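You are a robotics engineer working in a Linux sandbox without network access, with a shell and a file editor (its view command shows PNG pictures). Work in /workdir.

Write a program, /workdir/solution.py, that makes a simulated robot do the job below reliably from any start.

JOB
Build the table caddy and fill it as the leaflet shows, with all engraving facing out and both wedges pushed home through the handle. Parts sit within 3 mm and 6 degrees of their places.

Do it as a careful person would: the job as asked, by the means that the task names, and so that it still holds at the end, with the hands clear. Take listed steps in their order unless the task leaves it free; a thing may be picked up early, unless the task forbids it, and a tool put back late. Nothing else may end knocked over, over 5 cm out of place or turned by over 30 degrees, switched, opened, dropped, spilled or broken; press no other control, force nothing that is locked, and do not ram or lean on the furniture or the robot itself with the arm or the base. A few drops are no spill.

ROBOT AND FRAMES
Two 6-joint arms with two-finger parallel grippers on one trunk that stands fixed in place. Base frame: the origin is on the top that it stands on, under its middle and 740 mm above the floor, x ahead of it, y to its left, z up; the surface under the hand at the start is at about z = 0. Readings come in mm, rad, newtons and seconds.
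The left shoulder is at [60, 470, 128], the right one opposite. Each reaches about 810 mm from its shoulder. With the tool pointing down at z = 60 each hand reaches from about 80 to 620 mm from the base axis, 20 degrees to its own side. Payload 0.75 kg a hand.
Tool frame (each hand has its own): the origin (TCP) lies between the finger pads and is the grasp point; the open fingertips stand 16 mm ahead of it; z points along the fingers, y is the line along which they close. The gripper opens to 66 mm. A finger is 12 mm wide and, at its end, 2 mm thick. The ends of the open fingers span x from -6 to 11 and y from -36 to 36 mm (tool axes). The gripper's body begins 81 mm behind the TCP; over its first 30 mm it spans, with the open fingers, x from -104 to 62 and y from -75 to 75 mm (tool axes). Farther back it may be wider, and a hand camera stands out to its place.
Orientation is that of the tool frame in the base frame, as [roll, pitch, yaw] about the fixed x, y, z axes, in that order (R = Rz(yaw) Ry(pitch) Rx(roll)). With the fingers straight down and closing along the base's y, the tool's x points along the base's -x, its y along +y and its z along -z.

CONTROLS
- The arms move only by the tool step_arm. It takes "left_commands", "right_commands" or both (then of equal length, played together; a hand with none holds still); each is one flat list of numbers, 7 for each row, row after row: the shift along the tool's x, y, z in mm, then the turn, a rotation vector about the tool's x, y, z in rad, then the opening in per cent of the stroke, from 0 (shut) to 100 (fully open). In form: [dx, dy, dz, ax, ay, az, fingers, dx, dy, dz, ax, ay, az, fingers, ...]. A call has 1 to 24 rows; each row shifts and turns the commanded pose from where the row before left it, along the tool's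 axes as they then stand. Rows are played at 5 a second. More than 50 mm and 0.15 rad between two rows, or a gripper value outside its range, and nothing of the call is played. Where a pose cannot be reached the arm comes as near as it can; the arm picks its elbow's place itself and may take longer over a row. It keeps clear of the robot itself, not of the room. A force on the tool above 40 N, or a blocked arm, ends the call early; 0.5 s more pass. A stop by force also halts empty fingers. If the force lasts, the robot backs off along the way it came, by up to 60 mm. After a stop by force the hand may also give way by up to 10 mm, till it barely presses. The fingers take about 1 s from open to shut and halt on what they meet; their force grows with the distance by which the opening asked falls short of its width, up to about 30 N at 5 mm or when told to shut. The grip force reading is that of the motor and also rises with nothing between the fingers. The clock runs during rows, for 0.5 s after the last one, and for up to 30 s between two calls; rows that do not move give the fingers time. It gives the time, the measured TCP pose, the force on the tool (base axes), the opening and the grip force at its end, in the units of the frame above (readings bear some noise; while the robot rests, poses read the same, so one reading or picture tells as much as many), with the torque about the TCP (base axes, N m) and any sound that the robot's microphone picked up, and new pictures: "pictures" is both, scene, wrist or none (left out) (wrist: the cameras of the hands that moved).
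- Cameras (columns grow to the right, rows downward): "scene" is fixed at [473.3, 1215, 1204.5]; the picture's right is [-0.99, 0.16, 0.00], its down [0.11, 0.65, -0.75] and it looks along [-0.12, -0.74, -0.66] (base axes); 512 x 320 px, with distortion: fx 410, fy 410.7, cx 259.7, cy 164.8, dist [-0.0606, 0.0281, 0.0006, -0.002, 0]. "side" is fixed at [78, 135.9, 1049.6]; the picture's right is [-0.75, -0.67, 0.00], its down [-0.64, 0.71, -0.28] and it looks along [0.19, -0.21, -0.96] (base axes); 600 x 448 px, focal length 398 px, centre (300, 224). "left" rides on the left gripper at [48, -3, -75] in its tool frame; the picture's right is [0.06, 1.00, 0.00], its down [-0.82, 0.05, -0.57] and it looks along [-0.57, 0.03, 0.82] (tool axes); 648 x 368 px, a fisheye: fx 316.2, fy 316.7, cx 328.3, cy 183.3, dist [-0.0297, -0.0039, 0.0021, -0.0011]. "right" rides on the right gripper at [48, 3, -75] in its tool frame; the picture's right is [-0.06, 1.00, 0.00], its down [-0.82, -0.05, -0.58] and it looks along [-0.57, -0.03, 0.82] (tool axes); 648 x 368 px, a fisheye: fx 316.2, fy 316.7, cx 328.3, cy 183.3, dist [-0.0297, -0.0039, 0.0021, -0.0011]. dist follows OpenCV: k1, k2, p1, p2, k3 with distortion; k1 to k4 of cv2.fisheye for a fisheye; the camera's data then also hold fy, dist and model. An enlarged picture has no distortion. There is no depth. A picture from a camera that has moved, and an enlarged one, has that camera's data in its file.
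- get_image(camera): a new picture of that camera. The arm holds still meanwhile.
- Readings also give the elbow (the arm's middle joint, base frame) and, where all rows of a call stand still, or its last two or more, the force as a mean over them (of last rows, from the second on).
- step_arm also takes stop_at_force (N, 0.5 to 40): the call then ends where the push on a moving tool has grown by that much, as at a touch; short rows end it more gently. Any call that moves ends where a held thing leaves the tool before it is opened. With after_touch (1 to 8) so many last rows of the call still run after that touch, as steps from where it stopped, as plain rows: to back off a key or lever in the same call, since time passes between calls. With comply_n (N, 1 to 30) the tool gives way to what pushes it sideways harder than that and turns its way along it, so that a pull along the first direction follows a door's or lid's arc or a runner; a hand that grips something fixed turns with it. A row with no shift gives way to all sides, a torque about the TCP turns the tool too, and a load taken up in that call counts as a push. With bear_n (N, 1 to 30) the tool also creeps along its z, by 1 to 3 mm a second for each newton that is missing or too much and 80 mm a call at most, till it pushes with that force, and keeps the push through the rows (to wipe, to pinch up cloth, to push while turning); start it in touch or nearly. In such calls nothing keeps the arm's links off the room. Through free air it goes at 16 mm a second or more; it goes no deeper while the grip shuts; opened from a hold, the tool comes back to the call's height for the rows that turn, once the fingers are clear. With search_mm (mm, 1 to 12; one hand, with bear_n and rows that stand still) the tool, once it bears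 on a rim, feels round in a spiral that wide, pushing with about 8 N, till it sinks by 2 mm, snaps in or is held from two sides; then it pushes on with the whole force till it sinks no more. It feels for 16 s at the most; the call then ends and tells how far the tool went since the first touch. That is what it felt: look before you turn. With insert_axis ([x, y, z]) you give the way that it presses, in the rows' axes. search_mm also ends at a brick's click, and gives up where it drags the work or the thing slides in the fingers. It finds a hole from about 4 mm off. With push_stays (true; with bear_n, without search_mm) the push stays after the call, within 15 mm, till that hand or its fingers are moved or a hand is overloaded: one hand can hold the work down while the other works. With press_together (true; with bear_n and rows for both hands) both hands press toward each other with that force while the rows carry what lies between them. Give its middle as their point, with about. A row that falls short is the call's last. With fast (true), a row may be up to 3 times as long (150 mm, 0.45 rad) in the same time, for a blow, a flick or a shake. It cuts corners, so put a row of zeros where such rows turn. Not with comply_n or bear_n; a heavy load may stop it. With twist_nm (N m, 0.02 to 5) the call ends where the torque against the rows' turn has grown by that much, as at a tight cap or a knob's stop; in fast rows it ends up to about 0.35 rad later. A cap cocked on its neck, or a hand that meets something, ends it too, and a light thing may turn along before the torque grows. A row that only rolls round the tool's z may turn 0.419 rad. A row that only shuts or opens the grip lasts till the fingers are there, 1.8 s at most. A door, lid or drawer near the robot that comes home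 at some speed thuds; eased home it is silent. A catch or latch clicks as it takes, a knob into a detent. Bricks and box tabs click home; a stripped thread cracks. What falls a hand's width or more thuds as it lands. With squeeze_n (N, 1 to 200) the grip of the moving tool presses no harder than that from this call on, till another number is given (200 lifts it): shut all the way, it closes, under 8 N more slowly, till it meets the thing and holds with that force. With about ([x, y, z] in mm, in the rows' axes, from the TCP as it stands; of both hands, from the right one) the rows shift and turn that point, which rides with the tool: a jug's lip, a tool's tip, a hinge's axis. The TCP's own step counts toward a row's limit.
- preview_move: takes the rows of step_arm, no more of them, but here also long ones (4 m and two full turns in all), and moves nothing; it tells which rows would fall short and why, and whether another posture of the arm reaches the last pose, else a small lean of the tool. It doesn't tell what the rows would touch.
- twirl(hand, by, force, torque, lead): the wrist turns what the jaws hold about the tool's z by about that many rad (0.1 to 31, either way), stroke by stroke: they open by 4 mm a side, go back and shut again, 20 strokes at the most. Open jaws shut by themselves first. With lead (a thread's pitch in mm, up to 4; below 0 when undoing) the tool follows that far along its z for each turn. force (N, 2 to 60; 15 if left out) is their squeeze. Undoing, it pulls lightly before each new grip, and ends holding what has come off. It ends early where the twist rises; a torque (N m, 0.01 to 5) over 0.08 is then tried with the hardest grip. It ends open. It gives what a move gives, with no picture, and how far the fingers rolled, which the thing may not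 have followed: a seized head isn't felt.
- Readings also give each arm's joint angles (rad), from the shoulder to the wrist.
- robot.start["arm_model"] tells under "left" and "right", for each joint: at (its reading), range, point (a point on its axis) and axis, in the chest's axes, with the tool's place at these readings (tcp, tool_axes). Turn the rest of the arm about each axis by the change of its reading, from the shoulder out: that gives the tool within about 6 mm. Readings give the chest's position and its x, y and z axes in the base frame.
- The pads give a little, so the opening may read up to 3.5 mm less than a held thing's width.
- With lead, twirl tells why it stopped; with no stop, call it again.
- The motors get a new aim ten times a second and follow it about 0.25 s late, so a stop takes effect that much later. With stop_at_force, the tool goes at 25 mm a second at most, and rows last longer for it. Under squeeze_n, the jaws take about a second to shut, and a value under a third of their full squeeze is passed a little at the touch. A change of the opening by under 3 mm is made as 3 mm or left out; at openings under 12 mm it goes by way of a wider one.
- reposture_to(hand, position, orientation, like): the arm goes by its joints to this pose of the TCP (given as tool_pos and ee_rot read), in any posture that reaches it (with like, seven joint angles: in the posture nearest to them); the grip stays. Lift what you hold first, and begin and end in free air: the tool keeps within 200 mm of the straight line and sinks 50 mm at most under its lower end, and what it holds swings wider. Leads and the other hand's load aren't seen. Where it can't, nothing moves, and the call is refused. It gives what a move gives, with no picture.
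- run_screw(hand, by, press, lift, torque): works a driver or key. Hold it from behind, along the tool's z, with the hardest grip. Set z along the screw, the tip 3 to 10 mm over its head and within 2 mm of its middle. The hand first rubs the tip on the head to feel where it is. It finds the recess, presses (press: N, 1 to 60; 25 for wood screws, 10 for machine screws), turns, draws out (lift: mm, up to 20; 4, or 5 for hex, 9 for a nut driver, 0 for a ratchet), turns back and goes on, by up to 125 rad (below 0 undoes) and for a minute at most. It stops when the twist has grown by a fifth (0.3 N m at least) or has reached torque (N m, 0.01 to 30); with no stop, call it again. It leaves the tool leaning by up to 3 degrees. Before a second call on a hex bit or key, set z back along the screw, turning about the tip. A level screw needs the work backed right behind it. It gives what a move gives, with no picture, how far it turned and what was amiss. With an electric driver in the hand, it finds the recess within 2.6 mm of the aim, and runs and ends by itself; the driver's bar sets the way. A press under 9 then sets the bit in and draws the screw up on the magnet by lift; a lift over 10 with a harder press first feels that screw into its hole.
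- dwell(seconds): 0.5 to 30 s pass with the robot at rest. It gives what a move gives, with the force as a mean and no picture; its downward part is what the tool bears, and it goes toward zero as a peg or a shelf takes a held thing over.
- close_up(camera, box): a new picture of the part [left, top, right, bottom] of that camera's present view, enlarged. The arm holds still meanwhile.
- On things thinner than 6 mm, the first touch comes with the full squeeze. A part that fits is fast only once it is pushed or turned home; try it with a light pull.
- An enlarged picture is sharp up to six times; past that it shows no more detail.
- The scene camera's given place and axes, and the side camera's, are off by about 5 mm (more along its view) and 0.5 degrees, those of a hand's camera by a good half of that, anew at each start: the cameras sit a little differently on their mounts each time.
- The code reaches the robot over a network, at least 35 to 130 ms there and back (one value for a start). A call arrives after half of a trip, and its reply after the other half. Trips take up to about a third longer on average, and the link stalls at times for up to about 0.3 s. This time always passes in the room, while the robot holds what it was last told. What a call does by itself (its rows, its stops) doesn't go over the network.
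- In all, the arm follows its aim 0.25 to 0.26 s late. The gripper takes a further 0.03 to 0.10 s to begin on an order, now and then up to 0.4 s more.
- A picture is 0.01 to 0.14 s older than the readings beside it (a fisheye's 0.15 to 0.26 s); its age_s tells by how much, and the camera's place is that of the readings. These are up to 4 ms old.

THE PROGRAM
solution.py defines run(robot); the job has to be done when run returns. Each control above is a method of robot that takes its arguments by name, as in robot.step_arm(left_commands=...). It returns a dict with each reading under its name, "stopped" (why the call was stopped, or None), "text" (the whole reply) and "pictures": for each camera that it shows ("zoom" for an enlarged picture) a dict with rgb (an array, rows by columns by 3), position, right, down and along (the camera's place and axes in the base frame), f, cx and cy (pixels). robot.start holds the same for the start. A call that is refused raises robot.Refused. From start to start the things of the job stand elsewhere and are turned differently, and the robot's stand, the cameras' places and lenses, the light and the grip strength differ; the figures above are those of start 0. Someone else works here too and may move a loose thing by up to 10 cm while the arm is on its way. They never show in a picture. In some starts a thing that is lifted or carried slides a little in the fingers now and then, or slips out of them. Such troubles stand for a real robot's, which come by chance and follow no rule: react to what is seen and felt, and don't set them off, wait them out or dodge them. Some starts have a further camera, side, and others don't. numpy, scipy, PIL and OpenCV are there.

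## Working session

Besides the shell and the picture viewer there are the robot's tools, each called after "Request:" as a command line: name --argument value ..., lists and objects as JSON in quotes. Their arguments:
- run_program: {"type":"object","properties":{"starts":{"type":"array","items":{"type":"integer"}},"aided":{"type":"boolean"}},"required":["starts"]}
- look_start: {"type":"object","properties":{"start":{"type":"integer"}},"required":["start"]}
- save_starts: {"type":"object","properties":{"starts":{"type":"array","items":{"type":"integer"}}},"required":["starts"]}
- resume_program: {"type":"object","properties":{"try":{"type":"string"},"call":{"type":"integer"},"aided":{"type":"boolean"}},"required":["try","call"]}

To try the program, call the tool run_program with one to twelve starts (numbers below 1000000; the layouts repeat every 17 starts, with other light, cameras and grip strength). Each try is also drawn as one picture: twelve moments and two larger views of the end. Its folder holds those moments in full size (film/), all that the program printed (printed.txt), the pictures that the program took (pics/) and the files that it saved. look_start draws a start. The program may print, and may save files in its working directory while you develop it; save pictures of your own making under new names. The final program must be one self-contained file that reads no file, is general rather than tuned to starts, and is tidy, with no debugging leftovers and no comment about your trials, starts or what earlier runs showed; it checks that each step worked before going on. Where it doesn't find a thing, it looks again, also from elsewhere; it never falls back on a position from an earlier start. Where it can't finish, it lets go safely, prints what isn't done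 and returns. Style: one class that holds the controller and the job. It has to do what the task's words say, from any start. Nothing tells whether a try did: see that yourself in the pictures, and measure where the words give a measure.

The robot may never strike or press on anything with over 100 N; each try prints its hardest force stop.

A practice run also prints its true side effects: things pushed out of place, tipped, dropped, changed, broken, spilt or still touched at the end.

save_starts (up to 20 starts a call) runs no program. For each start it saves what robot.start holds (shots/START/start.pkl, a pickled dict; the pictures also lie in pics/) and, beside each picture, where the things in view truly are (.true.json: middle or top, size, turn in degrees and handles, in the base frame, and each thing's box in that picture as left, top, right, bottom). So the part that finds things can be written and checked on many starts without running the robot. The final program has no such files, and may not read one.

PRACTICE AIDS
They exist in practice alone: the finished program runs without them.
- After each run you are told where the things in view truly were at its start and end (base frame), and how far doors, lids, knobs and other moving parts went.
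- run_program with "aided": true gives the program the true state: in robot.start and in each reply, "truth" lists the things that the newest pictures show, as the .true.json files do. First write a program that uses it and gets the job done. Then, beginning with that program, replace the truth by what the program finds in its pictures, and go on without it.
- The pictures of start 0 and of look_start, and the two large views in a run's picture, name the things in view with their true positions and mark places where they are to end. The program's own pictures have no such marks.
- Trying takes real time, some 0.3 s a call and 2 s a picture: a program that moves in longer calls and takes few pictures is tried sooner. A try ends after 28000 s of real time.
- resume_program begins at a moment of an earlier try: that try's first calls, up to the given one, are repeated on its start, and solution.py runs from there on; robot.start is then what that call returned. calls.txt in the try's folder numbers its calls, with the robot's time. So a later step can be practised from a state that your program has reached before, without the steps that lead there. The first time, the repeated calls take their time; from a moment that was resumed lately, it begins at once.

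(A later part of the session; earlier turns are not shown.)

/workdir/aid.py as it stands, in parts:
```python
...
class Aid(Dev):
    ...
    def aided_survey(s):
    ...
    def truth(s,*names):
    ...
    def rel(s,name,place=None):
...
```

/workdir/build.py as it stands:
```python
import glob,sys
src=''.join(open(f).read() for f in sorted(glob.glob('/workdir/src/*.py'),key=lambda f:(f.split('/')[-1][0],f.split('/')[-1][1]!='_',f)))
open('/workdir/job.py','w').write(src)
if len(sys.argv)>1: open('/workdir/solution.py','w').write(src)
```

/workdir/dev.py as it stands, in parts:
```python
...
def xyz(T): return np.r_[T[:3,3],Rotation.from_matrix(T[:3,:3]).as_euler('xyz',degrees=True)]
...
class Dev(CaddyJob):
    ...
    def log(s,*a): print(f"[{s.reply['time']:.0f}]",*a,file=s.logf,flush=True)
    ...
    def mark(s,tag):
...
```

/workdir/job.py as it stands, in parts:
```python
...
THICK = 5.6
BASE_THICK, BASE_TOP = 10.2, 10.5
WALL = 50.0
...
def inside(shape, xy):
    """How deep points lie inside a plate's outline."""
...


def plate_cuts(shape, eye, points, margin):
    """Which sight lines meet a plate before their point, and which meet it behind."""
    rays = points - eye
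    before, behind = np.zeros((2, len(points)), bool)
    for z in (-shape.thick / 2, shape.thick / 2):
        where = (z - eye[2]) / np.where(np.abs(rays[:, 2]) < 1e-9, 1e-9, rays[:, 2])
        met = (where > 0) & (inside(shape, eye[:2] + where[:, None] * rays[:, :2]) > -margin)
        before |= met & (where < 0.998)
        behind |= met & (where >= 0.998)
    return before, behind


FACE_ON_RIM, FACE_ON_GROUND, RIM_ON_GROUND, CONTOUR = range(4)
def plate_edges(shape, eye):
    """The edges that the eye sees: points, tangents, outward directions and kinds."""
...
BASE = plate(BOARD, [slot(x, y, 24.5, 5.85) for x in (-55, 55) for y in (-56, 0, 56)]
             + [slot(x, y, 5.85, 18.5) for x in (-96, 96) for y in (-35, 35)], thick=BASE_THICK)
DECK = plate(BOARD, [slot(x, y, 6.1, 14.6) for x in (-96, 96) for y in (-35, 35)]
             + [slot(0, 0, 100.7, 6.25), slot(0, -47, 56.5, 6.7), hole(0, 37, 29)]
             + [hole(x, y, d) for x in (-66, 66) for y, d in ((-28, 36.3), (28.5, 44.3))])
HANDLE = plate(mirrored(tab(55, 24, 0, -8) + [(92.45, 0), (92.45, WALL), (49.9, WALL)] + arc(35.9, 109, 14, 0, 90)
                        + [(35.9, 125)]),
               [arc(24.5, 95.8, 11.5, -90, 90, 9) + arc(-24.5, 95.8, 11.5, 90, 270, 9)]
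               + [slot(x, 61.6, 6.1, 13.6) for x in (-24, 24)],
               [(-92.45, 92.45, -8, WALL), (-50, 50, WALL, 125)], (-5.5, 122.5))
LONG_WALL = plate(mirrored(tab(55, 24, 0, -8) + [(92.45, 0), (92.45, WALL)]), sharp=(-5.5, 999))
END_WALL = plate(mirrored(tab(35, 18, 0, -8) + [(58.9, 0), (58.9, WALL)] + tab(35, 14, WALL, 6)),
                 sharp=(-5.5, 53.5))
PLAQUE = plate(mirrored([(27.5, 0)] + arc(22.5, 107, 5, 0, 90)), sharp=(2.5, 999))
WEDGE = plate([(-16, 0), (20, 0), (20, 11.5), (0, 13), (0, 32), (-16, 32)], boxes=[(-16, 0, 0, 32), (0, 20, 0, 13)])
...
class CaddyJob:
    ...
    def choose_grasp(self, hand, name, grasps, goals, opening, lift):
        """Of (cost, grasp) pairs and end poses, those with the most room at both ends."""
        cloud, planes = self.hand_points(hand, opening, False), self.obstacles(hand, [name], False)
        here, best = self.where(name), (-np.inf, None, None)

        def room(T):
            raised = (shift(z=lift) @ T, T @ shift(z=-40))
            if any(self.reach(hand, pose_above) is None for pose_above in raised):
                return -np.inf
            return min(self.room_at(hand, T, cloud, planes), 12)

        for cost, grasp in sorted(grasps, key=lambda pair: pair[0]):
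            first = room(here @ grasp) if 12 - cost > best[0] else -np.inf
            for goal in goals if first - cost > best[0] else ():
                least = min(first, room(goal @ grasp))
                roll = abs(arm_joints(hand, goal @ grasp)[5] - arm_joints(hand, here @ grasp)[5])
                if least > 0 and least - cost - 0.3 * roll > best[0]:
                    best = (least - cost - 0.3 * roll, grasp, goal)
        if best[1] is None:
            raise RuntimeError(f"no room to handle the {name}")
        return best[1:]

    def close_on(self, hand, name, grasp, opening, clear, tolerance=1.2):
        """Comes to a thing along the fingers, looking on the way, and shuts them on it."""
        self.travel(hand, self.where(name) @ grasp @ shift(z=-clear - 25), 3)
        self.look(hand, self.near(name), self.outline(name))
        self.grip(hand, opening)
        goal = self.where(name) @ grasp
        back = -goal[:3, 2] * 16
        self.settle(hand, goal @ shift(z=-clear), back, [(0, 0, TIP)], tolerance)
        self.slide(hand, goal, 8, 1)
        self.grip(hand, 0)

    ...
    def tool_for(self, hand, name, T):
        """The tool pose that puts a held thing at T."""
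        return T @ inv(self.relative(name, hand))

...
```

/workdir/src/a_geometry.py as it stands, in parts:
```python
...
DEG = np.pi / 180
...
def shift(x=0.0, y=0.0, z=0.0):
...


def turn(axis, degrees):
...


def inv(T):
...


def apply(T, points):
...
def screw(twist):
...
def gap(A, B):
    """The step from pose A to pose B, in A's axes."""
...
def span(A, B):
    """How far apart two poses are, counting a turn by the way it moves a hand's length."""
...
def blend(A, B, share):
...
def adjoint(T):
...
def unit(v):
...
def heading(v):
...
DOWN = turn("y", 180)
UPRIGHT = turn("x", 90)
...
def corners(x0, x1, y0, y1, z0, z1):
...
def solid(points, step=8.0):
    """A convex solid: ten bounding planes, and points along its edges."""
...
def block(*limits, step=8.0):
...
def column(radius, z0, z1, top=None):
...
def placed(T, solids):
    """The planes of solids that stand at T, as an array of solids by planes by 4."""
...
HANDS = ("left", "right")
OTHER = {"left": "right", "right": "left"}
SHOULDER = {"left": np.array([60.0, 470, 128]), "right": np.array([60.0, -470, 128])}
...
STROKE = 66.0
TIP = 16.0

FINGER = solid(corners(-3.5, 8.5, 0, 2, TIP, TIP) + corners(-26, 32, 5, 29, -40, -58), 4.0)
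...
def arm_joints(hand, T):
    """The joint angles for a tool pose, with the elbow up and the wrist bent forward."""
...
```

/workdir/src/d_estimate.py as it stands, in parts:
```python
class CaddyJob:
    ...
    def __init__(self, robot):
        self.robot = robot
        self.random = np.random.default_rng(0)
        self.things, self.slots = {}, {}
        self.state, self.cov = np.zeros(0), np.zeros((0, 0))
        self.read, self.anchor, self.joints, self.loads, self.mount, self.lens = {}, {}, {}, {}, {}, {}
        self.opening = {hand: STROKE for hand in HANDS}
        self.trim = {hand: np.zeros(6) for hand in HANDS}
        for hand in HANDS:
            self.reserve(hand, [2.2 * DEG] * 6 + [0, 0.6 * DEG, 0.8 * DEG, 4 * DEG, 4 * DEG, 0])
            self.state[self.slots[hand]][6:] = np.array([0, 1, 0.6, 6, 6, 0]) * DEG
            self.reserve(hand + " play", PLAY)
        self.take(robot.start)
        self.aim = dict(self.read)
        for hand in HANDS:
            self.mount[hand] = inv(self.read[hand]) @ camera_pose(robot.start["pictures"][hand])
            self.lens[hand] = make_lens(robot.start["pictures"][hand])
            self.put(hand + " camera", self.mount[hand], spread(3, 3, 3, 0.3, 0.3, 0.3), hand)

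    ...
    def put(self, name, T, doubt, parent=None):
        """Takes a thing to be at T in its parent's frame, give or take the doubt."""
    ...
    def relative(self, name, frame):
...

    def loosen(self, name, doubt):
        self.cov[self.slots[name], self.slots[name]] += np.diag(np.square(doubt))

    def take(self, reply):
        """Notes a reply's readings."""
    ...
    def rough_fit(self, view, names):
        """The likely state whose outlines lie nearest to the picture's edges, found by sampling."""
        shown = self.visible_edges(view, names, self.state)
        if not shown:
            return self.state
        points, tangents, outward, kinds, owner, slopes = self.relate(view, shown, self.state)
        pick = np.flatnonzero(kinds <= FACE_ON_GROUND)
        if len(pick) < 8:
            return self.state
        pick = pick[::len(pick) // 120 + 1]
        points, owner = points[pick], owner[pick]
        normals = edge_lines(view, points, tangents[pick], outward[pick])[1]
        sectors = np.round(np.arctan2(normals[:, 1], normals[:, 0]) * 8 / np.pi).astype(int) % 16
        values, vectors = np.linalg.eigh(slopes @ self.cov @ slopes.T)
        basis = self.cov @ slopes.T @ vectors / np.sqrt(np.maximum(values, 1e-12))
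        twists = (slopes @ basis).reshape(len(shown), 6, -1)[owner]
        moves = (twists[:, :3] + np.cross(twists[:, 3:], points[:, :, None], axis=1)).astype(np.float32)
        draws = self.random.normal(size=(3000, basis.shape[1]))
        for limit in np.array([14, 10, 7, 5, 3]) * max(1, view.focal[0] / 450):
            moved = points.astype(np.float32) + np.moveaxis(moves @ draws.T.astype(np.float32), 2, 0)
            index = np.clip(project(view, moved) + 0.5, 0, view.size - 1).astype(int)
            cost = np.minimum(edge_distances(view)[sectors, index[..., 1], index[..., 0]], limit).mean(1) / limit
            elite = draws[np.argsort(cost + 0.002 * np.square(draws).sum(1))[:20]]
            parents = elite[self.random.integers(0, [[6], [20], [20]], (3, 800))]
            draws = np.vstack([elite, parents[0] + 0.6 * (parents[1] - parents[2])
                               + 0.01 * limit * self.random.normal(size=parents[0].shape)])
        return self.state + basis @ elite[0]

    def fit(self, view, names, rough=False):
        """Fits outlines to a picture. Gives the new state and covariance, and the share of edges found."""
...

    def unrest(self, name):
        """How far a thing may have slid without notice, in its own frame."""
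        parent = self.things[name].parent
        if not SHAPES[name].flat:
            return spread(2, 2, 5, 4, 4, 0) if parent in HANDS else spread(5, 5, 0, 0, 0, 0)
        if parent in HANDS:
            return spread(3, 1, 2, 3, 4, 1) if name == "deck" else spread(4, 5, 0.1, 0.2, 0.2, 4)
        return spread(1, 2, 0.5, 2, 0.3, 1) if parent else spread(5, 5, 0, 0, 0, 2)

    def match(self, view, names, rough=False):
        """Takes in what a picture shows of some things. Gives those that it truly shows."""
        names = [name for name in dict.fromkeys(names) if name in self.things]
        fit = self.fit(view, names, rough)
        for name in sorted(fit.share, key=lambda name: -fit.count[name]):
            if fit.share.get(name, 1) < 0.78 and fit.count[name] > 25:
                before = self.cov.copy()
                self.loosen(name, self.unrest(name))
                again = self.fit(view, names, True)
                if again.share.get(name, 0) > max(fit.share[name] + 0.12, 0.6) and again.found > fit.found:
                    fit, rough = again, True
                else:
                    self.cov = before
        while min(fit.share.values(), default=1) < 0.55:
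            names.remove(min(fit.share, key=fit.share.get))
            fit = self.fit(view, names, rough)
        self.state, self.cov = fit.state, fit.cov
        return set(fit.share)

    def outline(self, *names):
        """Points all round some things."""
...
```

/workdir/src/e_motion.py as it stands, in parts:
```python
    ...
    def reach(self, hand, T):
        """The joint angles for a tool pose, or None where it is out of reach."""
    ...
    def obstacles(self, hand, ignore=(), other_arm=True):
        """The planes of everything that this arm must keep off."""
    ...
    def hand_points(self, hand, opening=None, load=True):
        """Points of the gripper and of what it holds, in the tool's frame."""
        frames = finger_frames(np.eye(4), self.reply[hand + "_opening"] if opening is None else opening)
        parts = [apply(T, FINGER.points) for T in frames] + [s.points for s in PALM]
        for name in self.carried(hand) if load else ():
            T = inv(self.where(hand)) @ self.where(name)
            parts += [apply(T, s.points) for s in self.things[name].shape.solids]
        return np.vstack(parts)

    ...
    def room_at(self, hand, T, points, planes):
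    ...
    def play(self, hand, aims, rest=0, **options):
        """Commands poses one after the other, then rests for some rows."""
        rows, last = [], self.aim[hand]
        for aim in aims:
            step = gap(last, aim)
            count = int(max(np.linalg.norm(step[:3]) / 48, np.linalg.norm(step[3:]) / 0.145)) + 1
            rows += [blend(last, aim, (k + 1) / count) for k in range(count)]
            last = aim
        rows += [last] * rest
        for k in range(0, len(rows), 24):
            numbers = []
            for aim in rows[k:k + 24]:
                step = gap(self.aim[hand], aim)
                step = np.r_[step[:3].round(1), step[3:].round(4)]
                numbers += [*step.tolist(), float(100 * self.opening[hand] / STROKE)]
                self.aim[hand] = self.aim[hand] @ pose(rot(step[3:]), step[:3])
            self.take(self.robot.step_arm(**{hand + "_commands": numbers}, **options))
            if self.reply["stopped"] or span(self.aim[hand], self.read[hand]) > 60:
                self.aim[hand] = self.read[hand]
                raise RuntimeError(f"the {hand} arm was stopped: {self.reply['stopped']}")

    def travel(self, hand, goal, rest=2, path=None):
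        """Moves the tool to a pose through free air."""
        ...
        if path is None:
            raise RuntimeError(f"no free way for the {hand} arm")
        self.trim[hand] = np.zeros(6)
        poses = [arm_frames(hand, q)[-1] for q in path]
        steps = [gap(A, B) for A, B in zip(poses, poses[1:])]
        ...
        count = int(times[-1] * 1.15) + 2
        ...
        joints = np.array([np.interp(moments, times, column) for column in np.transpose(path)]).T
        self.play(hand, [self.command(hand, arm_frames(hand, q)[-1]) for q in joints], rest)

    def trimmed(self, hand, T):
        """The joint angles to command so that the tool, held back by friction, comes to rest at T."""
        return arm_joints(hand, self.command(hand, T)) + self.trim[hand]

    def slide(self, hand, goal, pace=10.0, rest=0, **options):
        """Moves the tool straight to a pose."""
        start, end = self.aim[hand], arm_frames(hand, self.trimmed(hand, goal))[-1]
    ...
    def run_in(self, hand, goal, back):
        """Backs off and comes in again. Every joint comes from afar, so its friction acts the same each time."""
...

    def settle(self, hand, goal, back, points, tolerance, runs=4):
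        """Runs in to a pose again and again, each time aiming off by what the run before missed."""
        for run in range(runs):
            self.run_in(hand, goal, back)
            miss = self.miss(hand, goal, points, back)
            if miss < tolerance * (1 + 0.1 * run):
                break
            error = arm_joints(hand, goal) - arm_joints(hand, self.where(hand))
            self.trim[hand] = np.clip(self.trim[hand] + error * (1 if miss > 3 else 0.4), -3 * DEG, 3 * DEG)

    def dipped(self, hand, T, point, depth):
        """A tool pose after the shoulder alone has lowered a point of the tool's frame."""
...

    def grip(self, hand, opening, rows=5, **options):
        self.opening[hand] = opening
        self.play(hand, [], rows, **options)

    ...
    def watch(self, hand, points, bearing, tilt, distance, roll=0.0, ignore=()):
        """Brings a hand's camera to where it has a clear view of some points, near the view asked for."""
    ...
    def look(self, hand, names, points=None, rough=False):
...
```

View /workdir/v/a.png

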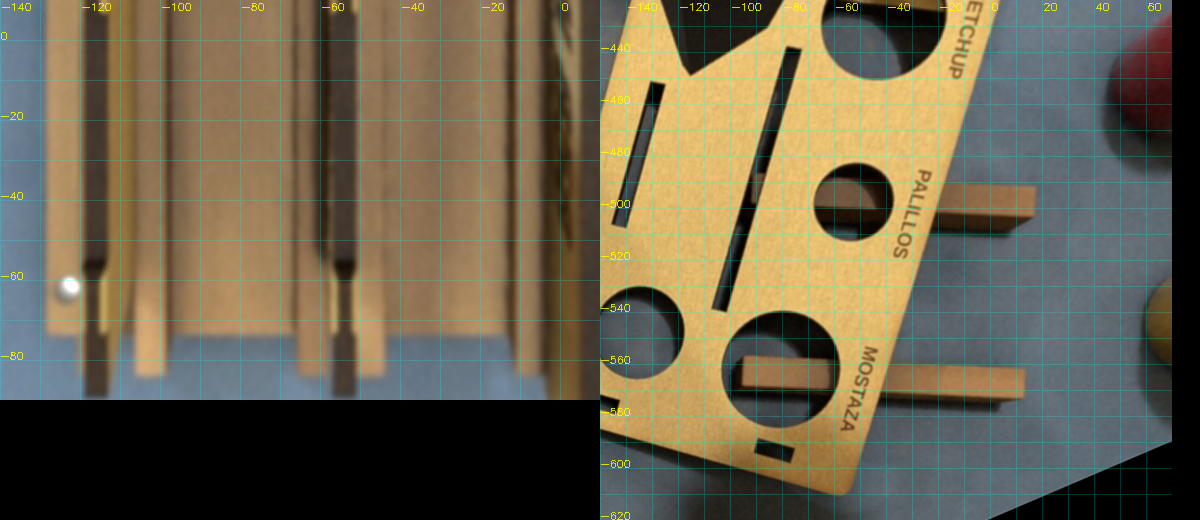

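```bash
cd /workdir && python3 - <<'EOF'
import re
def sub(path, old, new, count=1):
    s=open(path).read()
    assert old in s, (path, old)
    open(path,'w').write(s.replace(old,new,count))

# --- shapes
sub('src/b_shapes.py','''    before, behind = np.zeros((2, len(points)), bool)
    for z in (-shape.thick / 2, shape.thick / 2):
        where = (z - eye[2]) / np.where(np.abs(rays[:, 2]) < 1e-9, 1e-9, rays[:, 2])
        met = (where > 0) & (inside(shape, eye[:2] + where[:, None] * rays[:, :2]) > -margin)
        before |= met & (where < 0.998)
        behind |= met & (where >= 0.998)
    return before, behind
''','''    limits = np.array([np.r_[shape.low - 2, -shape.thick / 2], np.r_[shape.high + 2, shape.thick / 2]])
    cuts = (limits[:, None] - eye) / np.where(np.abs(rays) < 1e-9, 1e-9, rays)
    enter, leave = np.maximum(cuts.min(0).max(1), 0), cuts.max(0).min(1)
    where = np.linspace(enter, leave, 6)
    met = (enter < leave) & (inside(shape, eye[:2] + where[..., None] * rays[:, :2]) > -margin)
    return (met & (where < 0.998)).any(0), (met & (where >= 0.998)).any(0)
''')
EOF
cat > src/b2_models.py <<'EOF'
def turned(*profile):
    """A round thing standing on its origin, from (radius, bottom, top) sections."""
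    height = profile[-1][2]
    return Record(flat=False, profile=profile, radius=profile[0][0], height=height,
                  middle=np.array([0, 0, height / 2]), solids=[column(*section) for section in profile])


def round_edges(shape, eye):
    """The outline of a round thing as the eye sees it, in the form of plate_edges."""
    bearing, away = np.arctan2(eye[1], eye[0]), np.hypot(eye[0], eye[1])
    points, tangents, outward = [], [], []
    for radius, bottom, top in shape.profile[:2]:
        half = np.arccos(min(radius / away, 1))
        for angle in (bearing - half, bearing + half) if half > 0.5 else ():
            for z in np.arange(bottom + 4, top - 2, 2.0):
                outward.append((np.cos(angle), np.sin(angle), 0))
                points.append((radius * np.cos(angle), radius * np.sin(angle), z))
                tangents.append((0, 0, 1))
    for (radius, bottom, top), far in zip(shape.profile[:2], (False, True)):
        for angle in bearing + np.pi * far + np.linspace(-1.1, 1.1, 18) if eye[2] > top + 10 else ():
            outward.append((np.cos(angle), np.sin(angle), 0))
            points.append(((radius - 0.7) * np.cos(angle), (radius - 0.7) * np.sin(angle), top - 0.7 if far else 0.7))
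            tangents.append((-np.sin(angle), np.cos(angle), 0))
    return (*(np.reshape(a, (-1, 3)) for a in (points, tangents, outward)), np.full(len(points), CONTOUR))


def fixture(*solids):
    return Record(flat=False, profile=None, solids=list(solids))


BOTTLE = turned((21, 0, 102), (18, 104, 120), (6, 120, 146))
SHAKER = turned((17, 0, 72), (16, 72, 85), (11, 85, 88))
DISPENSER = turned((13.5, 0, 72), (13.5, 72, 87))
SHAPES = {
    "base": BASE, "handle": HANDLE, "first end wall": END_WALL, "second end wall": END_WALL,
    "far long wall": LONG_WALL, "near long wall": LONG_WALL, "deck": DECK,
    "first wedge": WEDGE, "second wedge": WEDGE, "plaque": PLAQUE,
    "salt": SHAKER, "pepper": SHAKER, "toothpicks": DISPENSER, "ketchup": BOTTLE, "mustard": BOTTLE,
    "racks": fixture(block(-128, 128, -80, 80, 0, 24), block(70, 120, -370, -160, 0, 8),
                     block(83, 107, -370, -160, 0, 24),
                     block(-92, 22, -576, -564, 0, 19), block(-92, 22, -506, -494, 0, 19)),
    "walls": fixture(block(380, 900, -1500, 900, 0, 900, step=4000), block(-900, 900, -1500, -875, 0, 900, step=4000)),
    "leaflet": fixture(solid([(x, y, z) for x, z in ((-98, 0), (98, 0), (0, 268)) for y in (-211, 211)])),
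}
ROOM = [block(-2000, 2000, -2000, 2000, -100, 0, step=4000), block(-150, 48, -48, 48, 0, 900, step=4000)]
STANDS = [placed(shift(*SHOULDER[hand][:2]), [column(100, 0, 40)]) for hand in HANDS]
CONDIMENTS = ("salt", "pepper", "toothpicks", "ketchup", "mustard")
WEDGES = ("second wedge", "first wedge")

# Where each part stands in the racks, and where the leaflet has it on the base.
IN_RACK = {name: shift(x, y, z) @ turn("z", -90) @ UPRIGHT for name, (x, y, z) in {
    "handle": (110, 0, 16), "first end wall": (-110, 0, 16), "second end wall": (-55, 0, 16),
    "far long wall": (0, 0, 16), "near long wall": (55, 0, 16),
    "first wedge": (95, -345, 8), "second wedge": (95, -280, 8), "plaque": (95, -195, 8)}.items()}
SPARE_SLOT = shift(55, 20, 8) @ turn("z", -90) @ UPRIGHT
TOP = shift(z=BASE_THICK / 2)
ON_BASE = {
    "base": np.eye(4),
    "handle": TOP @ UPRIGHT,
    "first end wall": TOP @ shift(x=-96) @ turn("z", 90) @ UPRIGHT,
    "second end wall": TOP @ shift(x=96) @ turn("z", 90) @ UPRIGHT,
    "far long wall": TOP @ shift(y=56) @ turn("z", 180) @ UPRIGHT,
    "near long wall": TOP @ shift(y=-56) @ UPRIGHT,
    "deck": TOP @ shift(z=WALL + THICK / 2),
    "first wedge": TOP @ shift(-24, -THICK / 2, WALL + THICK) @ turn("z", 90) @ UPRIGHT,
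    "second wedge": TOP @ shift(24, -THICK / 2, WALL + THICK) @ turn("z", 90) @ UPRIGHT,
    "salt": TOP @ shift(-66, -28), "pepper": TOP @ shift(66, -28), "toothpicks": TOP @ shift(0, 37),
    "ketchup": TOP @ shift(-66, 28.5), "mustard": TOP @ shift(66, 28.5),
    "plaque": TOP @ shift(y=-47) @ UPRIGHT,
}
SITE = shift(230, 5, BASE_TOP - BASE_THICK / 2) @ turn("z", 180)


def pinches(x, y, tilts, sidesteps=(0, -10, 10)):
    """(Cost, grasp) pairs that pinch a standing plate from above, with the fingertips at x, y."""
    return [(abs(tilt - tilts[0]) / 8 + abs(step) / 5,
             shift(x + step, y) @ turn("z", tilt) @ UPRIGHT @ turn("z", roll) @ shift(-PAD, 0, -TIP))
            for step in sidesteps for tilt in tilts for roll in (0, 180)]


def web_pinches(places, thick, depth):
    """(Cost, grasp) pairs that pinch a lying plate between one of its holes and its edge."""
    return [(0, shift(x, y, thick / 2 - depth) @ turn("z", roll) @ DOWN @ shift(-PAD, 0, -TIP))
            for x, y in places for roll in (0, 180)]


def handling(hand, host, grasps, clear, feet, levels, views, twins=(), width=THICK, room=18, squeeze=200):
    """How a part is handled.

    The host is the part that guides it in, and the levels are the heights over its place at which its feet
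    meet an opening. The fingers open by `room` more than its width, and are off it `clear` further back. The
    twins are the turns that leave it looking the same, and the views are bearings and tilts to watch it from.
    """
    return Record(hand=hand, host=host, grasps=grasps, clear=clear, feet=np.array(feet, float), levels=levels,
                  views=views, twins=[np.eye(4), *twins], width=width, opening=min(width + room, STROKE),
                  squeeze=squeeze)


def condiment_handling(shape, height):
    spins = [turn("z", angle) for angle in range(0, 360, 20)]
    grasps = [(abs(tilt) / 10, shift(z=height) @ spin @ turn("y", tilt) @ DOWN @ shift(-PAD))
              for tilt in (0, 15, -15, 30, -30, 45, -45, 60, -60) for spin in spins]
    return handling("right", "deck", grasps, 34, [(0, 0, 0)], [WALL + THICK], [(-140, 50), (-50, 50)], spins[1:],
                    2 * shape.radius, 24, 15)


def both(x, y, z=0):
    return [(-x, y, z), (x, y, z)]


LEANS = (0, 10, -10, 20, -20, 30, -30, 40, -40)
FLIP = [turn("y", 180)]
HANDLING = {name: how for names, how in [
    (["base"], handling("left", None, web_pinches(both(55, 62.5)[:, :2] if 0 else [(x, y) for x in (-55, 55) for y in (-62.5, 62.5)], BASE_THICK, 5), 9,
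                        both(0, 0), [], [], [turn("z", 180)], 7, 5)),
    (["handle"], handling("left", "base", pinches(0, 103, LEANS), 26, both(66, -8), [8], [(60, 55), (145, 55)], FLIP)),
    (["first end wall"], handling("left", "base", pinches(0, 35, LEANS), 19, both(43, -8), [8],
                                  [(150, 55), (120, 50)], FLIP)),
    (["second end wall"], handling("left", "base", pinches(0, 35, LEANS), 19, both(43, -8), [8],
                                   [(120, 50), (60, 55)], FLIP)),
    (["far long wall"], handling("left", "base", pinches(0, 36, LEANS), 18, both(66, -8), [WALL, 8],
                                 [(60, 55), (145, 55)])),
    (["near long wall"], handling("left", "base", pinches(0, 36, LEANS), 18, both(66, -8), [WALL, 8],
                                  [(100, 25), (150, 35)])),
    (["deck"], handling("right", "handle", web_pinches([(0, 58.2)], THICK, THICK + 1.5), 12, both(40, 0, -THICK / 2),
                        [125 - WALL], [(-120, 55), (-35, 55)], [], 15.5, 12)),
    (WEDGES, handling("left", "handle", pinches(-7, 23, (45, 50, 40, 55), [0]), 18, [(20, 0, 0), (20, 11, 0)], [],
                      [(150, 35), (170, 45)])),
    (["plaque"], handling("left", "deck", pinches(0, 94, LEANS, [0]), 22, both(26, 0), [WALL + THICK],
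                          [(120, 35), (165, 45)])),
    (["salt", "pepper"], condiment_handling(SHAKER, 77)),
    (["toothpicks"], condiment_handling(DISPENSER, 77)),
    (["ketchup", "mustard"], condiment_handling(BOTTLE, 93)),
] for name in names}


def spread(*values):
    """Three lengths in mm and three angles in degrees."""
    return np.array(values) * [1, 1, 1, DEG, DEG, DEG]


PLAY = spread(0.5, 0.5, 0.5, 0.12, 0.12, 0.12)
SIGHT = spread(0.06, 0.06, 0.8, 0.25, 0.25, 0.04)
TRUST = np.array([1.0, 0.7, 0.3, 0.5])
LEVERS = np.array([550, 550, 400, 220, 220, 110])
RUN_UP = np.array([1.0, -1.8, -1.5, -1.4, 1.4, 1.6]) * DEG
PARKED = {hand: shift(260, 330 * side, 300) @ turn("z", -30 * side) @ DOWN for hand, side in zip(HANDS, (1, -1))}
MARGIN, ARM_MARGIN = 20.0, 10.0


EOF
python3 - <<'EOF'
def sub(path, old, new, count=1):
    s=open(path).read()
    assert old in s, (path, old)
    open(path,'w').write(s.replace(old,new,count))
sub('/workdir/src/b2_models.py','both(55, 62.5)[:, :2] if 0 else ','')
sub('/workdir/src/a_geometry.py','TIP = 16.0\n','TIP, PAD = 16.0, 2.5\n')
d='/workdir/src/d_estimate.py'
sub(d,'''        self.trim = {hand: np.zeros(6) for hand in HANDS}
''','''        self.trim = {hand: np.zeros(6) for hand in HANDS}
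        self.adrift = set()
''')
sub(d,'''    def loosen(self, name, doubt):
        self.cov[self.slots[name], self.slots[name]] += np.diag(np.square(doubt))
''','''    def loosen(self, name, doubt, frame=None):
        """Adds to the doubt about a thing. The doubt is given in some frame, or else in its own."""
        root = np.diag(doubt) if frame is None else adjoint(inv(self.where(name)) @ frame) * doubt
        self.cov[self.slots[name], self.slots[name]] += root @ root.T

    def unsettle(self, name, share=1.0):
        """Allows for a thing having slid without notice: in the fingers, in its slot, or on the table."""
        parent = self.things[name].parent
        if parent in HANDS:
            lean = 0.2 if HANDLING[name].width == THICK else 2
            self.loosen(name, share * spread(4, 0.1, 5, lean, 4, 0.2), self.where(parent) @ shift(z=TIP - 5))
        elif parent and SHAPES[name].flat and name != "deck":
            self.loosen(name, share * spread(1, 2, 0.5, 2, 0.3, 1))
        else:
            doubt = spread(0.7, 0.7, 2, 1, 1, 0.3) if parent else spread(5, 5, 0, 0, 0, 2)
            self.loosen(name, share * doubt, shift(*self.where(name)[:3, 3]))
''')
s=open(d).read()
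a=s.index('    def unrest('); b=s.index('    def match(')
open(d,'w').write(s[:a]+s[b:])
sub(d,'''key=lambda name: -fit.count[name]):''','''key=lambda name: (self.things[name].parent not in (None, *HANDS), -fit.count[name])):''')
sub(d,'self.loosen(name, self.unrest(name))','self.unsettle(name)')
sub(d,'''        draws = self.random.normal(size=(3000, basis.shape[1]))
''','''        draws = self.random.normal(size=(3000, basis.shape[1])) * np.linspace(0, 1.4, 3000)[:, None] ** 0.5
''')
e='/workdir/src/e_motion.py'
sub(e,'''            if self.reply["stopped"] or span(self.aim[hand], self.read[hand]) > 60:
                self.aim[hand] = self.read[hand]
                raise RuntimeError(f"the {hand} arm was stopped: {self.reply['stopped']}")
''','''            if "short" in self.reply["text"]:
                self.adrift.add(hand)
            if self.reply["stopped"] or span(self.aim[hand], self.read[hand]) > 60:
                self.aim[hand] = self.read[hand]
                self.adrift.add(hand)
                raise RuntimeError(f"the {hand} arm was stopped: {self.reply['stopped']}")

    def realign(self, hand):
        """Rows go on from the robot's own aim, which a stop or a release may shift. This sets it anew."""
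        T = self.aim[hand]
        try:
            self.take(self.robot.reposture_to(
                hand=hand, position=T[:3, 3].tolist(), like=list(self.reply[hand + "_joint angles"]),
                orientation=Rotation.from_matrix(T[:3, :3]).as_euler("xyz").tolist()))
            self.adrift.discard(hand)
        except self.robot.Refused:
            self.adrift.add(hand)
''')
sub(e,'''        self.trim[hand] = np.zeros(6)
        poses = [''','''        if hand in self.adrift:
            self.realign(hand)
        self.trim[hand] = np.zeros(6)
        poses = [''')
sub(e,'''for q in joints], rest)
''','''for q in joints], rest)
        if hand in self.adrift or span(self.aim[hand], self.read[hand]) > 25:
            self.realign(hand)

    def park(self, hand):
        if span(self.where(hand), PARKED[hand]) > 60:
            self.travel(hand, PARKED[hand], 0)
''')
sub(e,'''            self.run_in(hand, goal, back)
            miss = self.miss(hand, goal, points, back)
            if miss < tolerance * (1 + 0.1 * run):
                break
            error = arm_joints(hand, goal) - arm_joints(hand, self.where(hand))
            self.trim[hand] = np.clip(self.trim[hand] + error * (1 if miss > 3 else 0.4), -3 * DEG, 3 * DEG)
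''','''            tried = self.trim[hand].any()
            target = goal if tried else shift(*10 * unit(back)) @ goal
            self.run_in(hand, target, back)
            miss = self.miss(hand, target, points, back)
            if tried and miss < tolerance * (1 + 0.1 * run):
                break
            self.correct(hand, target, 0.4 if tried and miss < 3 else 1)

    def correct(self, hand, goal, share):
        """Aims off by a share of what the tool now misses."""
        error = arm_joints(hand, goal) - arm_joints(hand, self.where(hand))
        self.trim[hand] = np.clip(self.trim[hand] + share * error, -3 * DEG, 3 * DEG)
''')
sub(e,'def settle(self, hand, goal, back, points, tolerance, runs=4):','def settle(self, hand, goal, back, points, tolerance, runs=5):')
sub(e,'''    def grip(self, hand, opening, rows=5, **options):
        self.opening[hand] = opening
''','''    def grip(self, hand, opening, rows=3, **options):
        self.opening[hand] = opening
''')
EOF
cat > src/f_handling.py <<'EOF'
    # ------------------------------------------------------------ handling

    def near(self, name):
        """A thing, and the flat parts around it whose edges help to place it."""
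        middle = self.where(name)[:3, 3]
        return [name] + [other for other, thing in self.things.items() if thing.shape and thing.shape.flat
                         and np.linalg.norm(self.where(other)[:3, 3] - middle) < 200]

    def choose_grasp(self, hand, name, goal, ignore=()):
        """The grasp, and the twin turn of the thing at its goal, that leave the most room at both ends."""
        how, here = HANDLING[name], self.where(name)
        planes, known = self.obstacles(hand, [name, *ignore], False), {}
        clouds = [self.hand_points(hand, opening, False) for opening in (how.opening, how.width + 10)]

        def room(T, end):
            key = (end, *T.round(1).ravel())
            if key not in known:
                above = [shift(z=25 + end * max(how.levels, default=0)) @ T, T @ shift(z=-how.clear - 25)]
                known[key] = -np.inf
                if all(self.reach(hand, pose_above) is not None for pose_above in above):
                    known[key] = min(self.room_at(hand, T, clouds[end], planes), 12) - 0.3 * abs(arm_joints(hand, T)[5])
            return known[key]

        best = (-np.inf, None, None)
        for cost, grasp in sorted(how.grasps, key=lambda pair: pair[0]):
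            first = room(here @ grasp, 0) if 12 - cost > best[0] else -np.inf
            for twin in how.twins if first > 0 else ():
                last = room(goal @ inv(twin) @ grasp, 1)
                score = 0.9 * min(first, last) + 0.1 * max(first, last) - cost if last > 0 else -np.inf
                if score > best[0]:
                    best = (score, grasp, twin)
        return best

    def close_on(self, hand, name, grasp):
        """Comes to a thing along the fingers, looking on the way, and shuts them on it."""
        how = HANDLING[name]
        self.travel(hand, self.where(name) @ grasp @ shift(z=-how.clear - 25), 3)
        if name not in self.look(hand, self.near(name), self.outline(name), True):
            self.doubted.add(name)
        self.grip(hand, how.opening)
        goal = self.where(name) @ grasp
        tolerance = min(0.15 * (how.opening - how.width), 1.5)
        self.settle(hand, goal @ shift(z=-how.clear), -16 * goal[:3, 2], [(0, 0, TIP)], tolerance)
        self.slide(hand, goal, 8, 1)
        self.grip(hand, 0, squeeze_n=how.squeeze)
        if not self.holds(hand, name):
            self.let_go(hand, name)
            raise RuntimeError(f"the fingers missed the {name}")

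    def holds(self, hand, name):
        return -4 < self.reply[hand + "_opening"] - HANDLING[name].width < 2.5

    def let_go(self, hand, name):
        """Opens the fingers and draws them back."""
        how = HANDLING[name]
        self.grip(hand, min(how.opening, how.width + 10))
        self.adrift.add(hand)
        self.play(hand, [self.aim[hand] @ shift(z=-share * (how.clear + 25)) for share in np.arange(1, 7) / 6])
        self.grip(hand, STROKE, 1, squeeze_n=200)

    def pick(self, hand, name, goal):
        """Lifts a thing in a grasp that also suits its goal."""
        self.park(OTHER[hand])
        _, grasp, twin = self.choose_grasp(hand, name, goal)
        if grasp is None:
            raise RuntimeError(f"no room to handle the {name}")
        self.close_on(hand, name, grasp)
        off = gap(self.where(name) @ grasp, self.where(hand)) * [1, 0, 1, 0, 1, 0]
        self.put(name, inv(grasp @ screw(off)) @ twin, np.zeros(6), hand)
        self.loosen(name, spread(0.3, 0.4, 0.3, 0.7, 0.3, 0.7), self.where(hand) @ shift(z=TIP - 5))
        self.unsettle(name, 0.5)
        self.slide(hand, shift(z=25) @ self.where(hand), 8)

    def tool_for(self, name, T):
        """The tool pose that puts a held thing at T."""
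        return T @ inv(self.relative(name, self.things[name].parent))

    def seat(self, name):
        """Where a part belongs, going by the part that guides it in."""
        host = HANDLING[name].host
        return self.where(host) @ inv(ON_BASE[host]) @ ON_BASE[name]

    def offset(self, name, T):
        """How far a thing's feet lie from where they would with the thing at T."""
        return apply(self.where(name), HANDLING[name].feet) - apply(T, HANDLING[name].feet)

    def focus(self, name):
        return np.vstack([apply(self.where("base"), corners(-106, 106, -66, 66, 0, WALL)), self.outline(name)])

    def observe(self, hand, name, rough=False):
        """Looks at a part and the caddy together. Tells whether the picture shows both."""
        for loose in (name, "base"):
            self.unsettle(loose, 0.07)
        seen = self.look(hand, self.near("base") + [name], self.focus(name), rough)
        return name in seen and len(seen) > 1

    def inspect(self, hand, name):
        """Looks at a part and the caddy from the views that suit it."""
        seen = False
        for bearing, tilt in HANDLING[name].views:
            points = np.vstack([apply(T, HANDLING[name].feet) for T in (self.where(name), self.seat(name))])
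            points = np.vstack([points + step for step in corners(-15, 15, -15, 15, 10, 25)])
            if self.watch(hand, points, bearing, tilt, 320, ignore=[name, "base"]):
                seen |= self.observe(hand, name, not seen)
        return seen

    def enter(self, name, seat, level, look):
        """Hovers over the opening that a held thing meets `level` above its seat, and dips it in."""
        hand = self.things[name].parent

        def hover():
            feet = apply(self.relative(name, hand), HANDLING[name].feet)
            entry = self.tool_for(name, seat(level - 1))
            above = self.dipped(hand, entry, feet.mean(0), -4)
            return above, 18 * unit(apply(above, feet.mean(0)) - apply(entry, feet.mean(0))), feet

        for _ in range(4):
            self.settle(hand, *hover(), 0.45, 6)
            look()
            above, back, feet = hover()
            if self.miss(hand, above, feet, back) < 0.7:
                break
        drop = self.offset(name, seat(level))[:, 2].max() + 6
        self.play(hand, [self.dipped(hand, self.aim[hand], feet.mean(0), drop * share) for share in (0.4, 0.7, 1)], 2)
        self.unsettle("base", 0.2)
        look()
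        return self.offset(name, seat(level))[:, 2].max() < -2.2

    def lower(self, name, seat, levels, look):
        """Brings a held thing down through its openings, till it stands on its seat."""
        hand = self.things[name].parent
        for level, below in zip(levels, [*levels[1:], None]):
            if not any(self.enter(name, seat, level, look) for _ in range(6)):
                raise RuntimeError(f"the {name} doesn't go in")
            self.slide(hand, self.tool_for(name, seat(below + 8 if below else 0)), 5, 2)
            self.unsettle("base", 0.4)
            look()

    def set_in(self, name):
        """Puts a held part into the caddy from above."""
        hand, how = self.things[name].parent, HANDLING[name]

        def seat(level):
            upward = self.where(how.host) @ inv(ON_BASE[how.host])
            return shift(*level * upward[:3, 2]) @ self.seat(name)

        self.travel(hand, self.tool_for(name, seat(how.levels[0] + 25)))
        if not self.inspect(OTHER[hand], name):
            raise RuntimeError(f"the {name} isn't seen in the hand")
        self.lower(name, seat, how.levels, lambda: self.observe(OTHER[hand], name))
        self.let_go(hand, name)
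        self.put(name, ON_BASE[name], np.zeros(6), "base")
        self.unsettle(name)
        self.unsettle("base", 0.4)
        self.observe(OTHER[hand], name, True)

    def set_base(self):
        """Slides the base to where both arms reach all of it."""
        hand = HANDLING["base"].hand
        self.park(OTHER[hand])
        if abs(gap(self.where("base"), SITE)[5]) > np.pi / 2:
            self.put("base", self.where("base") @ turn("z", 180), spread(0.5, 0.5, 0.3, 0.1, 0.1, 0.2))
        grasp = min((g for _, g in HANDLING["base"].grasps), key=lambda g: -min(
            self.room_at(hand, T @ g, self.hand_points(hand, 14), self.obstacles(hand, ["base"], False))
            + 0 for T in (self.where("base"), SITE)))
        self.close_on(hand, "base", grasp)
        hold = self.relative(hand, "base")
        self.slide(hand, shift(z=4) @ self.where(hand), 4)
        self.slide(hand, shift(z=4) @ SITE @ hold, 12, 2)
        self.aim_here(hand)
        T = self.where(hand) @ inv(hold)
        self.put("base", shift(*T[:2, 3], SITE[2, 3]) @ turn("z", heading(T[:3, 0])), spread(4, 4, 0.3, 0.1, 0.1, 3))
        self.let_go(hand, "base")
        points = self.outline("base")
        if self.watch(hand, points, -70, 20, 280, ignore=["base"]):
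            self.look(hand, ["base"], points, True)

    def aim_here(self, hand):
        """Takes the strain off the arm."""
        self.play(hand, [blend(self.aim[hand], shift(z=3) @ self.read[hand], 0.7)], 1)


EOF
sed -i 's/self.adrift = set()/self.adrift, self.doubted = set(), set()/' src/d_estimate.py
python3 build.py && python3 -c "import job"
```

```text
(no output)
```

```bash
cd /workdir && sed -i 's/\[turn("z", 180)\], 7, 5))/[turn("z", 180)], 7, 5.5))/' src/b2_models.py && python3 build.py && cat >> aid.py <<'EOF'
    def enter(s,name,seat,level,look):
        ok=super().enter(name,seat,level,look); s.log('ENTER',name,level,ok,s.offset(name,seat(level)).ravel(),'F',s.reply[s.things[name].parent+'_wrist_force']); return ok
    def choose_grasp(s,hand,name,goal,ignore=()):
        t=time.process_time(); r=super().choose_grasp(hand,name,goal,ignore)
        if r[1] is not None:
            A=s.where(name)@r[1]; B=goal@inv(r[2])@r[1]
            s.log('GRASP',name,round(r[0],1),'q',np.degrees(arm_joints(hand,A)).round(),np.degrees(arm_joints(hand,B)).round(),'z',A[:3,2],B[:3,2],f'{time.process_time()-t:.1f}s')
        return r
    def holds(s,hand,name):
        s.log('opening',s.reply[hand+'_opening'],s.reply[hand+'_gripper_force']); return super().holds(hand,name)
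    def watch(s,hand,points,*a,**k):
        ok=super().watch(hand,points,*a,**k); d=points.mean(0)-s.where(hand+' camera')[:3,3]
        s.log('watch',hand,a,ok,'got',round(heading(d)),round(np.degrees(np.arccos(-unit(d)[2]))),round(np.linalg.norm(d))); return ok
    def realign(s,hand):
        a=s.read[hand]; super().realign(hand); s.log('realign',hand,round(span(a,s.read[hand]),1),hand in s.adrift)
EOF
cat > dev_all.py <<'EOF'
import sys
sys.path.insert(0,'/workdir')
from aid import *
def run(robot):
    j=Aid(robot); j.aided_survey()
    try: body(j)
    except Exception: j.log(traceback.format_exc())
def calib(j):
    for h,sg in (('right',-1),('left',1)):
        j.park(OTHER[h])
        for a in ((-70,15,300,0),(-70,25,280,70),(-70,25,280,-70),(-90,48,300,0)):
            P=j.outline('base')
            if j.watch(h,P,a[0]*sg,*a[1:],ignore=['base']): j.look(h,['base'],P,True)
        if h=='right':
            P=j.outline('deck')
            if j.watch(h,P,35,25,280,ignore=['deck']): j.look(h,['deck'],P,True)
    names=list(IN_RACK)
    P=j.outline(*names[:5])
    for a in ((-70,35,330),(-10,45,330)):
        if j.watch('left',P,*a,ignore=names+['racks']): j.look('left',names,P,True)
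    j.calib()
def part(j,name):
    j.pick(HANDLING[name].hand,name,j.seat(name)); j.mark('held_'+name.replace(' ','_'))
    j.set_in(name); j.rel(name); j.mark(name.replace(' ','_'))
def body(j):
    calib(j); j.set_base(); j.log('base',xyz(j.where('base'))); j.truth('base'); j.mark('based')
    for name in ('handle','first end wall','second end wall','near long wall','far long wall','deck'): part(j,name)
EOF
cp dev_all.py solution.py
cat > lg.py <<'EOF'
# lg.py RUN [pattern] : condensed log
import sys,re
pat=sys.argv[2] if len(sys.argv)>2 else 'MARK|ENTER|STOP|GRASP|Error|vs place|opening|truth|File'
import glob
for f in sorted(glob.glob(f'/workdir/runs/{sys.argv[1]}*/log.txt')):
    print('==',f.split('/')[-2])
    for l in open(f):
        if re.search(pat,l): print(re.sub(r' +',' ',l.rstrip())[:230])
EOF
```

```text
(no output)
```

Request:
run_program --starts '[0,3,14]' --aided true

```text
start 0: the program ran to its end; ended at 589 s after 275 calls; force stops 0; side effects: tc end0 is still touched; picture: runs/026_start0/film.png
truly, at the start (base frame, mm): caddy base middle [244.0, -34.0, 5.0], turned 148.0 degrees; caddy end wall middle [240.0, 245.0, 40.0], turned -90.0 degrees; engraved caddy wall middle [350.0, 245.0, 37.0], turned -90.0 degrees; caddy end wall middle [295.0, 245.0, 40.0], turned -90.0 degrees; engraved caddy wall middle [405.0, 245.0, 37.0], turned -90.0 degrees; caddy handle middle [460.0, 245.0, 75.0], turned -90.0 degrees; ketchup bottle middle [156.0, -211.0, 73.0], turned -103.0 degrees; mustard bottle middle [430.0, -214.0, 73.0], turned -83.0 degrees; salt shaker middle [242.0, -450.0, 44.0], turned 36.0 degrees; pepper shaker middle [558.0, -278.0, 44.0], turned 161.0 degrees; toothpick dispenser middle [518.0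, -362.0, 44.0], turned -139.0 degrees; caddy deck middle [315.0, -290.0, 23.0], turned -90.0 degrees; caddy wedge middle [445.0, -102.0, 24.0], turned -90.0 degrees; menu plaque middle [445.0, 50.0, 64.0], turned -90.0 degrees; caddy leaflet middle [600.0, 28.0, 133.0], turned -91.0 degrees
truly, at the end (base frame, mm): caddy base middle [217.0, 12.0, 5.0], turned -177.0 degrees; caddy end wall middle [314.0, 17.0, 43.0], turned -87.0 degrees; engraved caddy wall middle [350.0, 245.0, 37.0], turned -90.0 degrees; caddy end wall middle [295.0, 245.0, 40.0], turned -90.0 degrees; engraved caddy wall middle [405.0, 245.0, 37.0], turned -90.0 degrees; caddy handle middle [216.0, 12.0, 69.0], turned 3.0 degrees; ketchup bottle middle [156.0, -211.0, 73.0], turned -103.0 degrees; mustard bottle middle [430.0, -214.0, 73.0], turned -83.0 degrees; salt shaker middle [242.0, -450.0, 44.0], turned 36.0 degrees; pepper shaker middle [558.0, -278.0, 44.0], turned 161.0 degrees; toothpick dispenser middle [518.0, -362.0, 44.0], turned -139.0 degrees; caddy deck middle [315.0, -290.0, 23.0], turned -90.0 degrees; caddy wedge middle [445.0, -37.0, 24.0], turned -90.0 degrees; caddy wedge middle [445.0, -102.0, 24.0], turned -90.0 degrees; menu plaque middle [445.0, 50.0, 64.0], turned -90.0 degrees; caddy leaflet middle [600.0, 28.0, 133.0], turned -91.0 degrees

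start 3: the program ran to its end; ended at 578 s after 271 calls; force stops 0; side effects: none; picture: runs/026_start3/film.png
truly, at the start (base frame, mm): caddy base middle [194.0, -79.0, 5.0], turned -29.0 degrees; caddy end wall middle [190.0, 195.0, 40.0], turned -90.0 degrees; engraved caddy wall middle [300.0, 195.0, 37.0], turned -90.0 degrees; caddy end wall middle [245.0, 195.0, 40.0], turned -90.0 degrees; engraved caddy wall middle [355.0, 195.0, 37.0], turned -90.0 degrees; caddy handle middle [410.0, 195.0, 75.0], turned -90.0 degrees; ketchup bottle middle [201.0, -594.0, 73.0], turned -132.0 degrees; mustard bottle middle [383.0, -552.0, 73.0], turned 131.0 degrees; salt shaker middle [566.0, -514.0, 44.0], turned 27.0 degrees; pepper shaker middle [414.0, -239.0, 44.0], turned 66.0 degrees; toothpick dispenser middle [531.0, -310.0, 44.0], turned -9.0 degrees; caddy deck middle [265.0, -340.0, 23.0], turned -90.0 degrees; caddy wedge middle [395.0, -87.0, 24.0], turned -90.0 degrees; caddy wedge middle [395.0, -152.0, 24.0], turned -90.0 degrees; menu plaque middle [395.0, 0.0, 64.0], turned -90.0 degrees; folded orange t-shirt middle [279.0, 833.0, 52.0], turned -90.0 degrees
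truly, at the end (base frame, mm): caddy base middle [215.0, 2.0, 5.0], turned 3.0 degrees; caddy end wall middle [311.0, 7.0, 34.0], turned -87.0 degrees; engraved caddy wall middle [300.0, 195.0, 37.0], turned -90.0 degrees; caddy end wall middle [119.0, -20.0, 43.0], turned -90.0 degrees; engraved caddy wall middle [212.0, 58.0, 31.0], turned -177.0 degrees; caddy handle middle [205.0, -70.0, 13.0], turned -15.0 degrees; ketchup bottle middle [201.0, -594.0, 73.0], turned -132.0 degrees; mustard bottle middle [383.0, -552.0, 73.0], turned 131.0 degrees; salt shaker middle [566.0, -514.0, 44.0], turned 27.0 degrees; pepper shaker middle [414.0, -239.0, 44.0], turned 66.0 degrees; toothpick dispenser middle [531.0, -310.0, 44.0], turned -9.0 degrees; caddy deck middle [265.0, -340.0, 23.0], turned -90.0 degrees; caddy wedge middle [395.0, -87.0, 24.0], turned -90.0 degrees; caddy wedge middle [395.0, -152.0, 24.0], turned -90.0 degrees; menu plaque middle [395.0, 0.0, 64.0], turned -90.0 degrees; caddy leaflet middle [559.0, -31.0, 133.0], turned -89.0 degrees

start 14: the program ran to its end; ended at 263 s after 123 calls; force stops 0; side effects: tc handle is still touched; picture: runs/026_start14/film.png
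truly, at the start (base frame, mm): caddy base middle [205.0, -32.0, 5.0], turned -122.0 degrees; caddy end wall middle [240.0, 245.0, 40.0], turned -90.0 degrees; engraved caddy wall middle [350.0, 245.0, 37.0], turned -90.0 degrees; caddy end wall middle [295.0, 245.0, 40.0], turned -90.0 degrees; engraved caddy wall middle [405.0, 245.0, 37.0], turned -90.0 degrees; caddy handle middle [460.0, 245.0, 75.0], turned -90.0 degrees; ketchup bottle middle [599.0, -408.0, 73.0], turned -123.0 degrees; mustard bottle middle [427.0, -210.0, 73.0], turned 170.0 degrees; salt shaker middle [516.0, -280.0, 44.0], turned -1.0 degrees; pepper shaker middle [292.0, -569.0, 44.0], turned 107.0 degrees; toothpick dispenser middle [267.0, -444.0, 44.0], turned -74.0 degrees; caddy deck middle [315.0, -290.0, 23.0], turned -90.0 degrees; caddy wedge middle [445.0, -37.0, 24.0], turned -90.0 degrees; caddy wedge middle [445.0, -102.0, 24.0], turned -90.0 degrees; menu plaque middle [445.0, 50.0, 64.0], turned -90.0 degrees; caddy leaflet middle [593.0, 41.0, 133.0], turned -95.0 degrees
truly, at the end (base frame, mm): caddy base middle [229.0, 9.0, 5.0], turned -177.0 degrees; caddy end wall middle [240.0, 245.0, 40.0], turned -90.0 degrees; engraved caddy wall middle [350.0, 245.0, 37.0], turned -90.0 degrees; caddy end wall middle [295.0, 245.0, 40.0], turned -90.0 degrees; engraved caddy wall middle [405.0, 245.0, 37.0], turned -90.0 degrees; caddy handle middle [229.0, 9.0, 77.0], turned 3.0 degrees; ketchup bottle middle [599.0, -408.0, 73.0], turned -123.0 degrees; mustard bottle middle [427.0, -210.0, 73.0], turned 170.0 degrees; salt shaker middle [516.0, -280.0, 44.0], turned -1.0 degrees; pepper shaker middle [292.0, -569.0, 44.0], turned 107.0 degrees; toothpick dispenser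 middle [267.0, -444.0, 44.0], turned -74.0 degrees; caddy deck middle [315.0, -290.0, 23.0], turned -90.0 degrees; caddy wedge middle [445.0, -37.0, 24.0], turned -90.0 degrees; caddy wedge middle [445.0, -102.0, 24.0], turned -90.0 degrees; menu plaque middle [445.0, 50.0, 64.0], turned -90.0 degrees; caddy leaflet middle [593.0, 41.0, 133.0], turned -95.0 degrees
```

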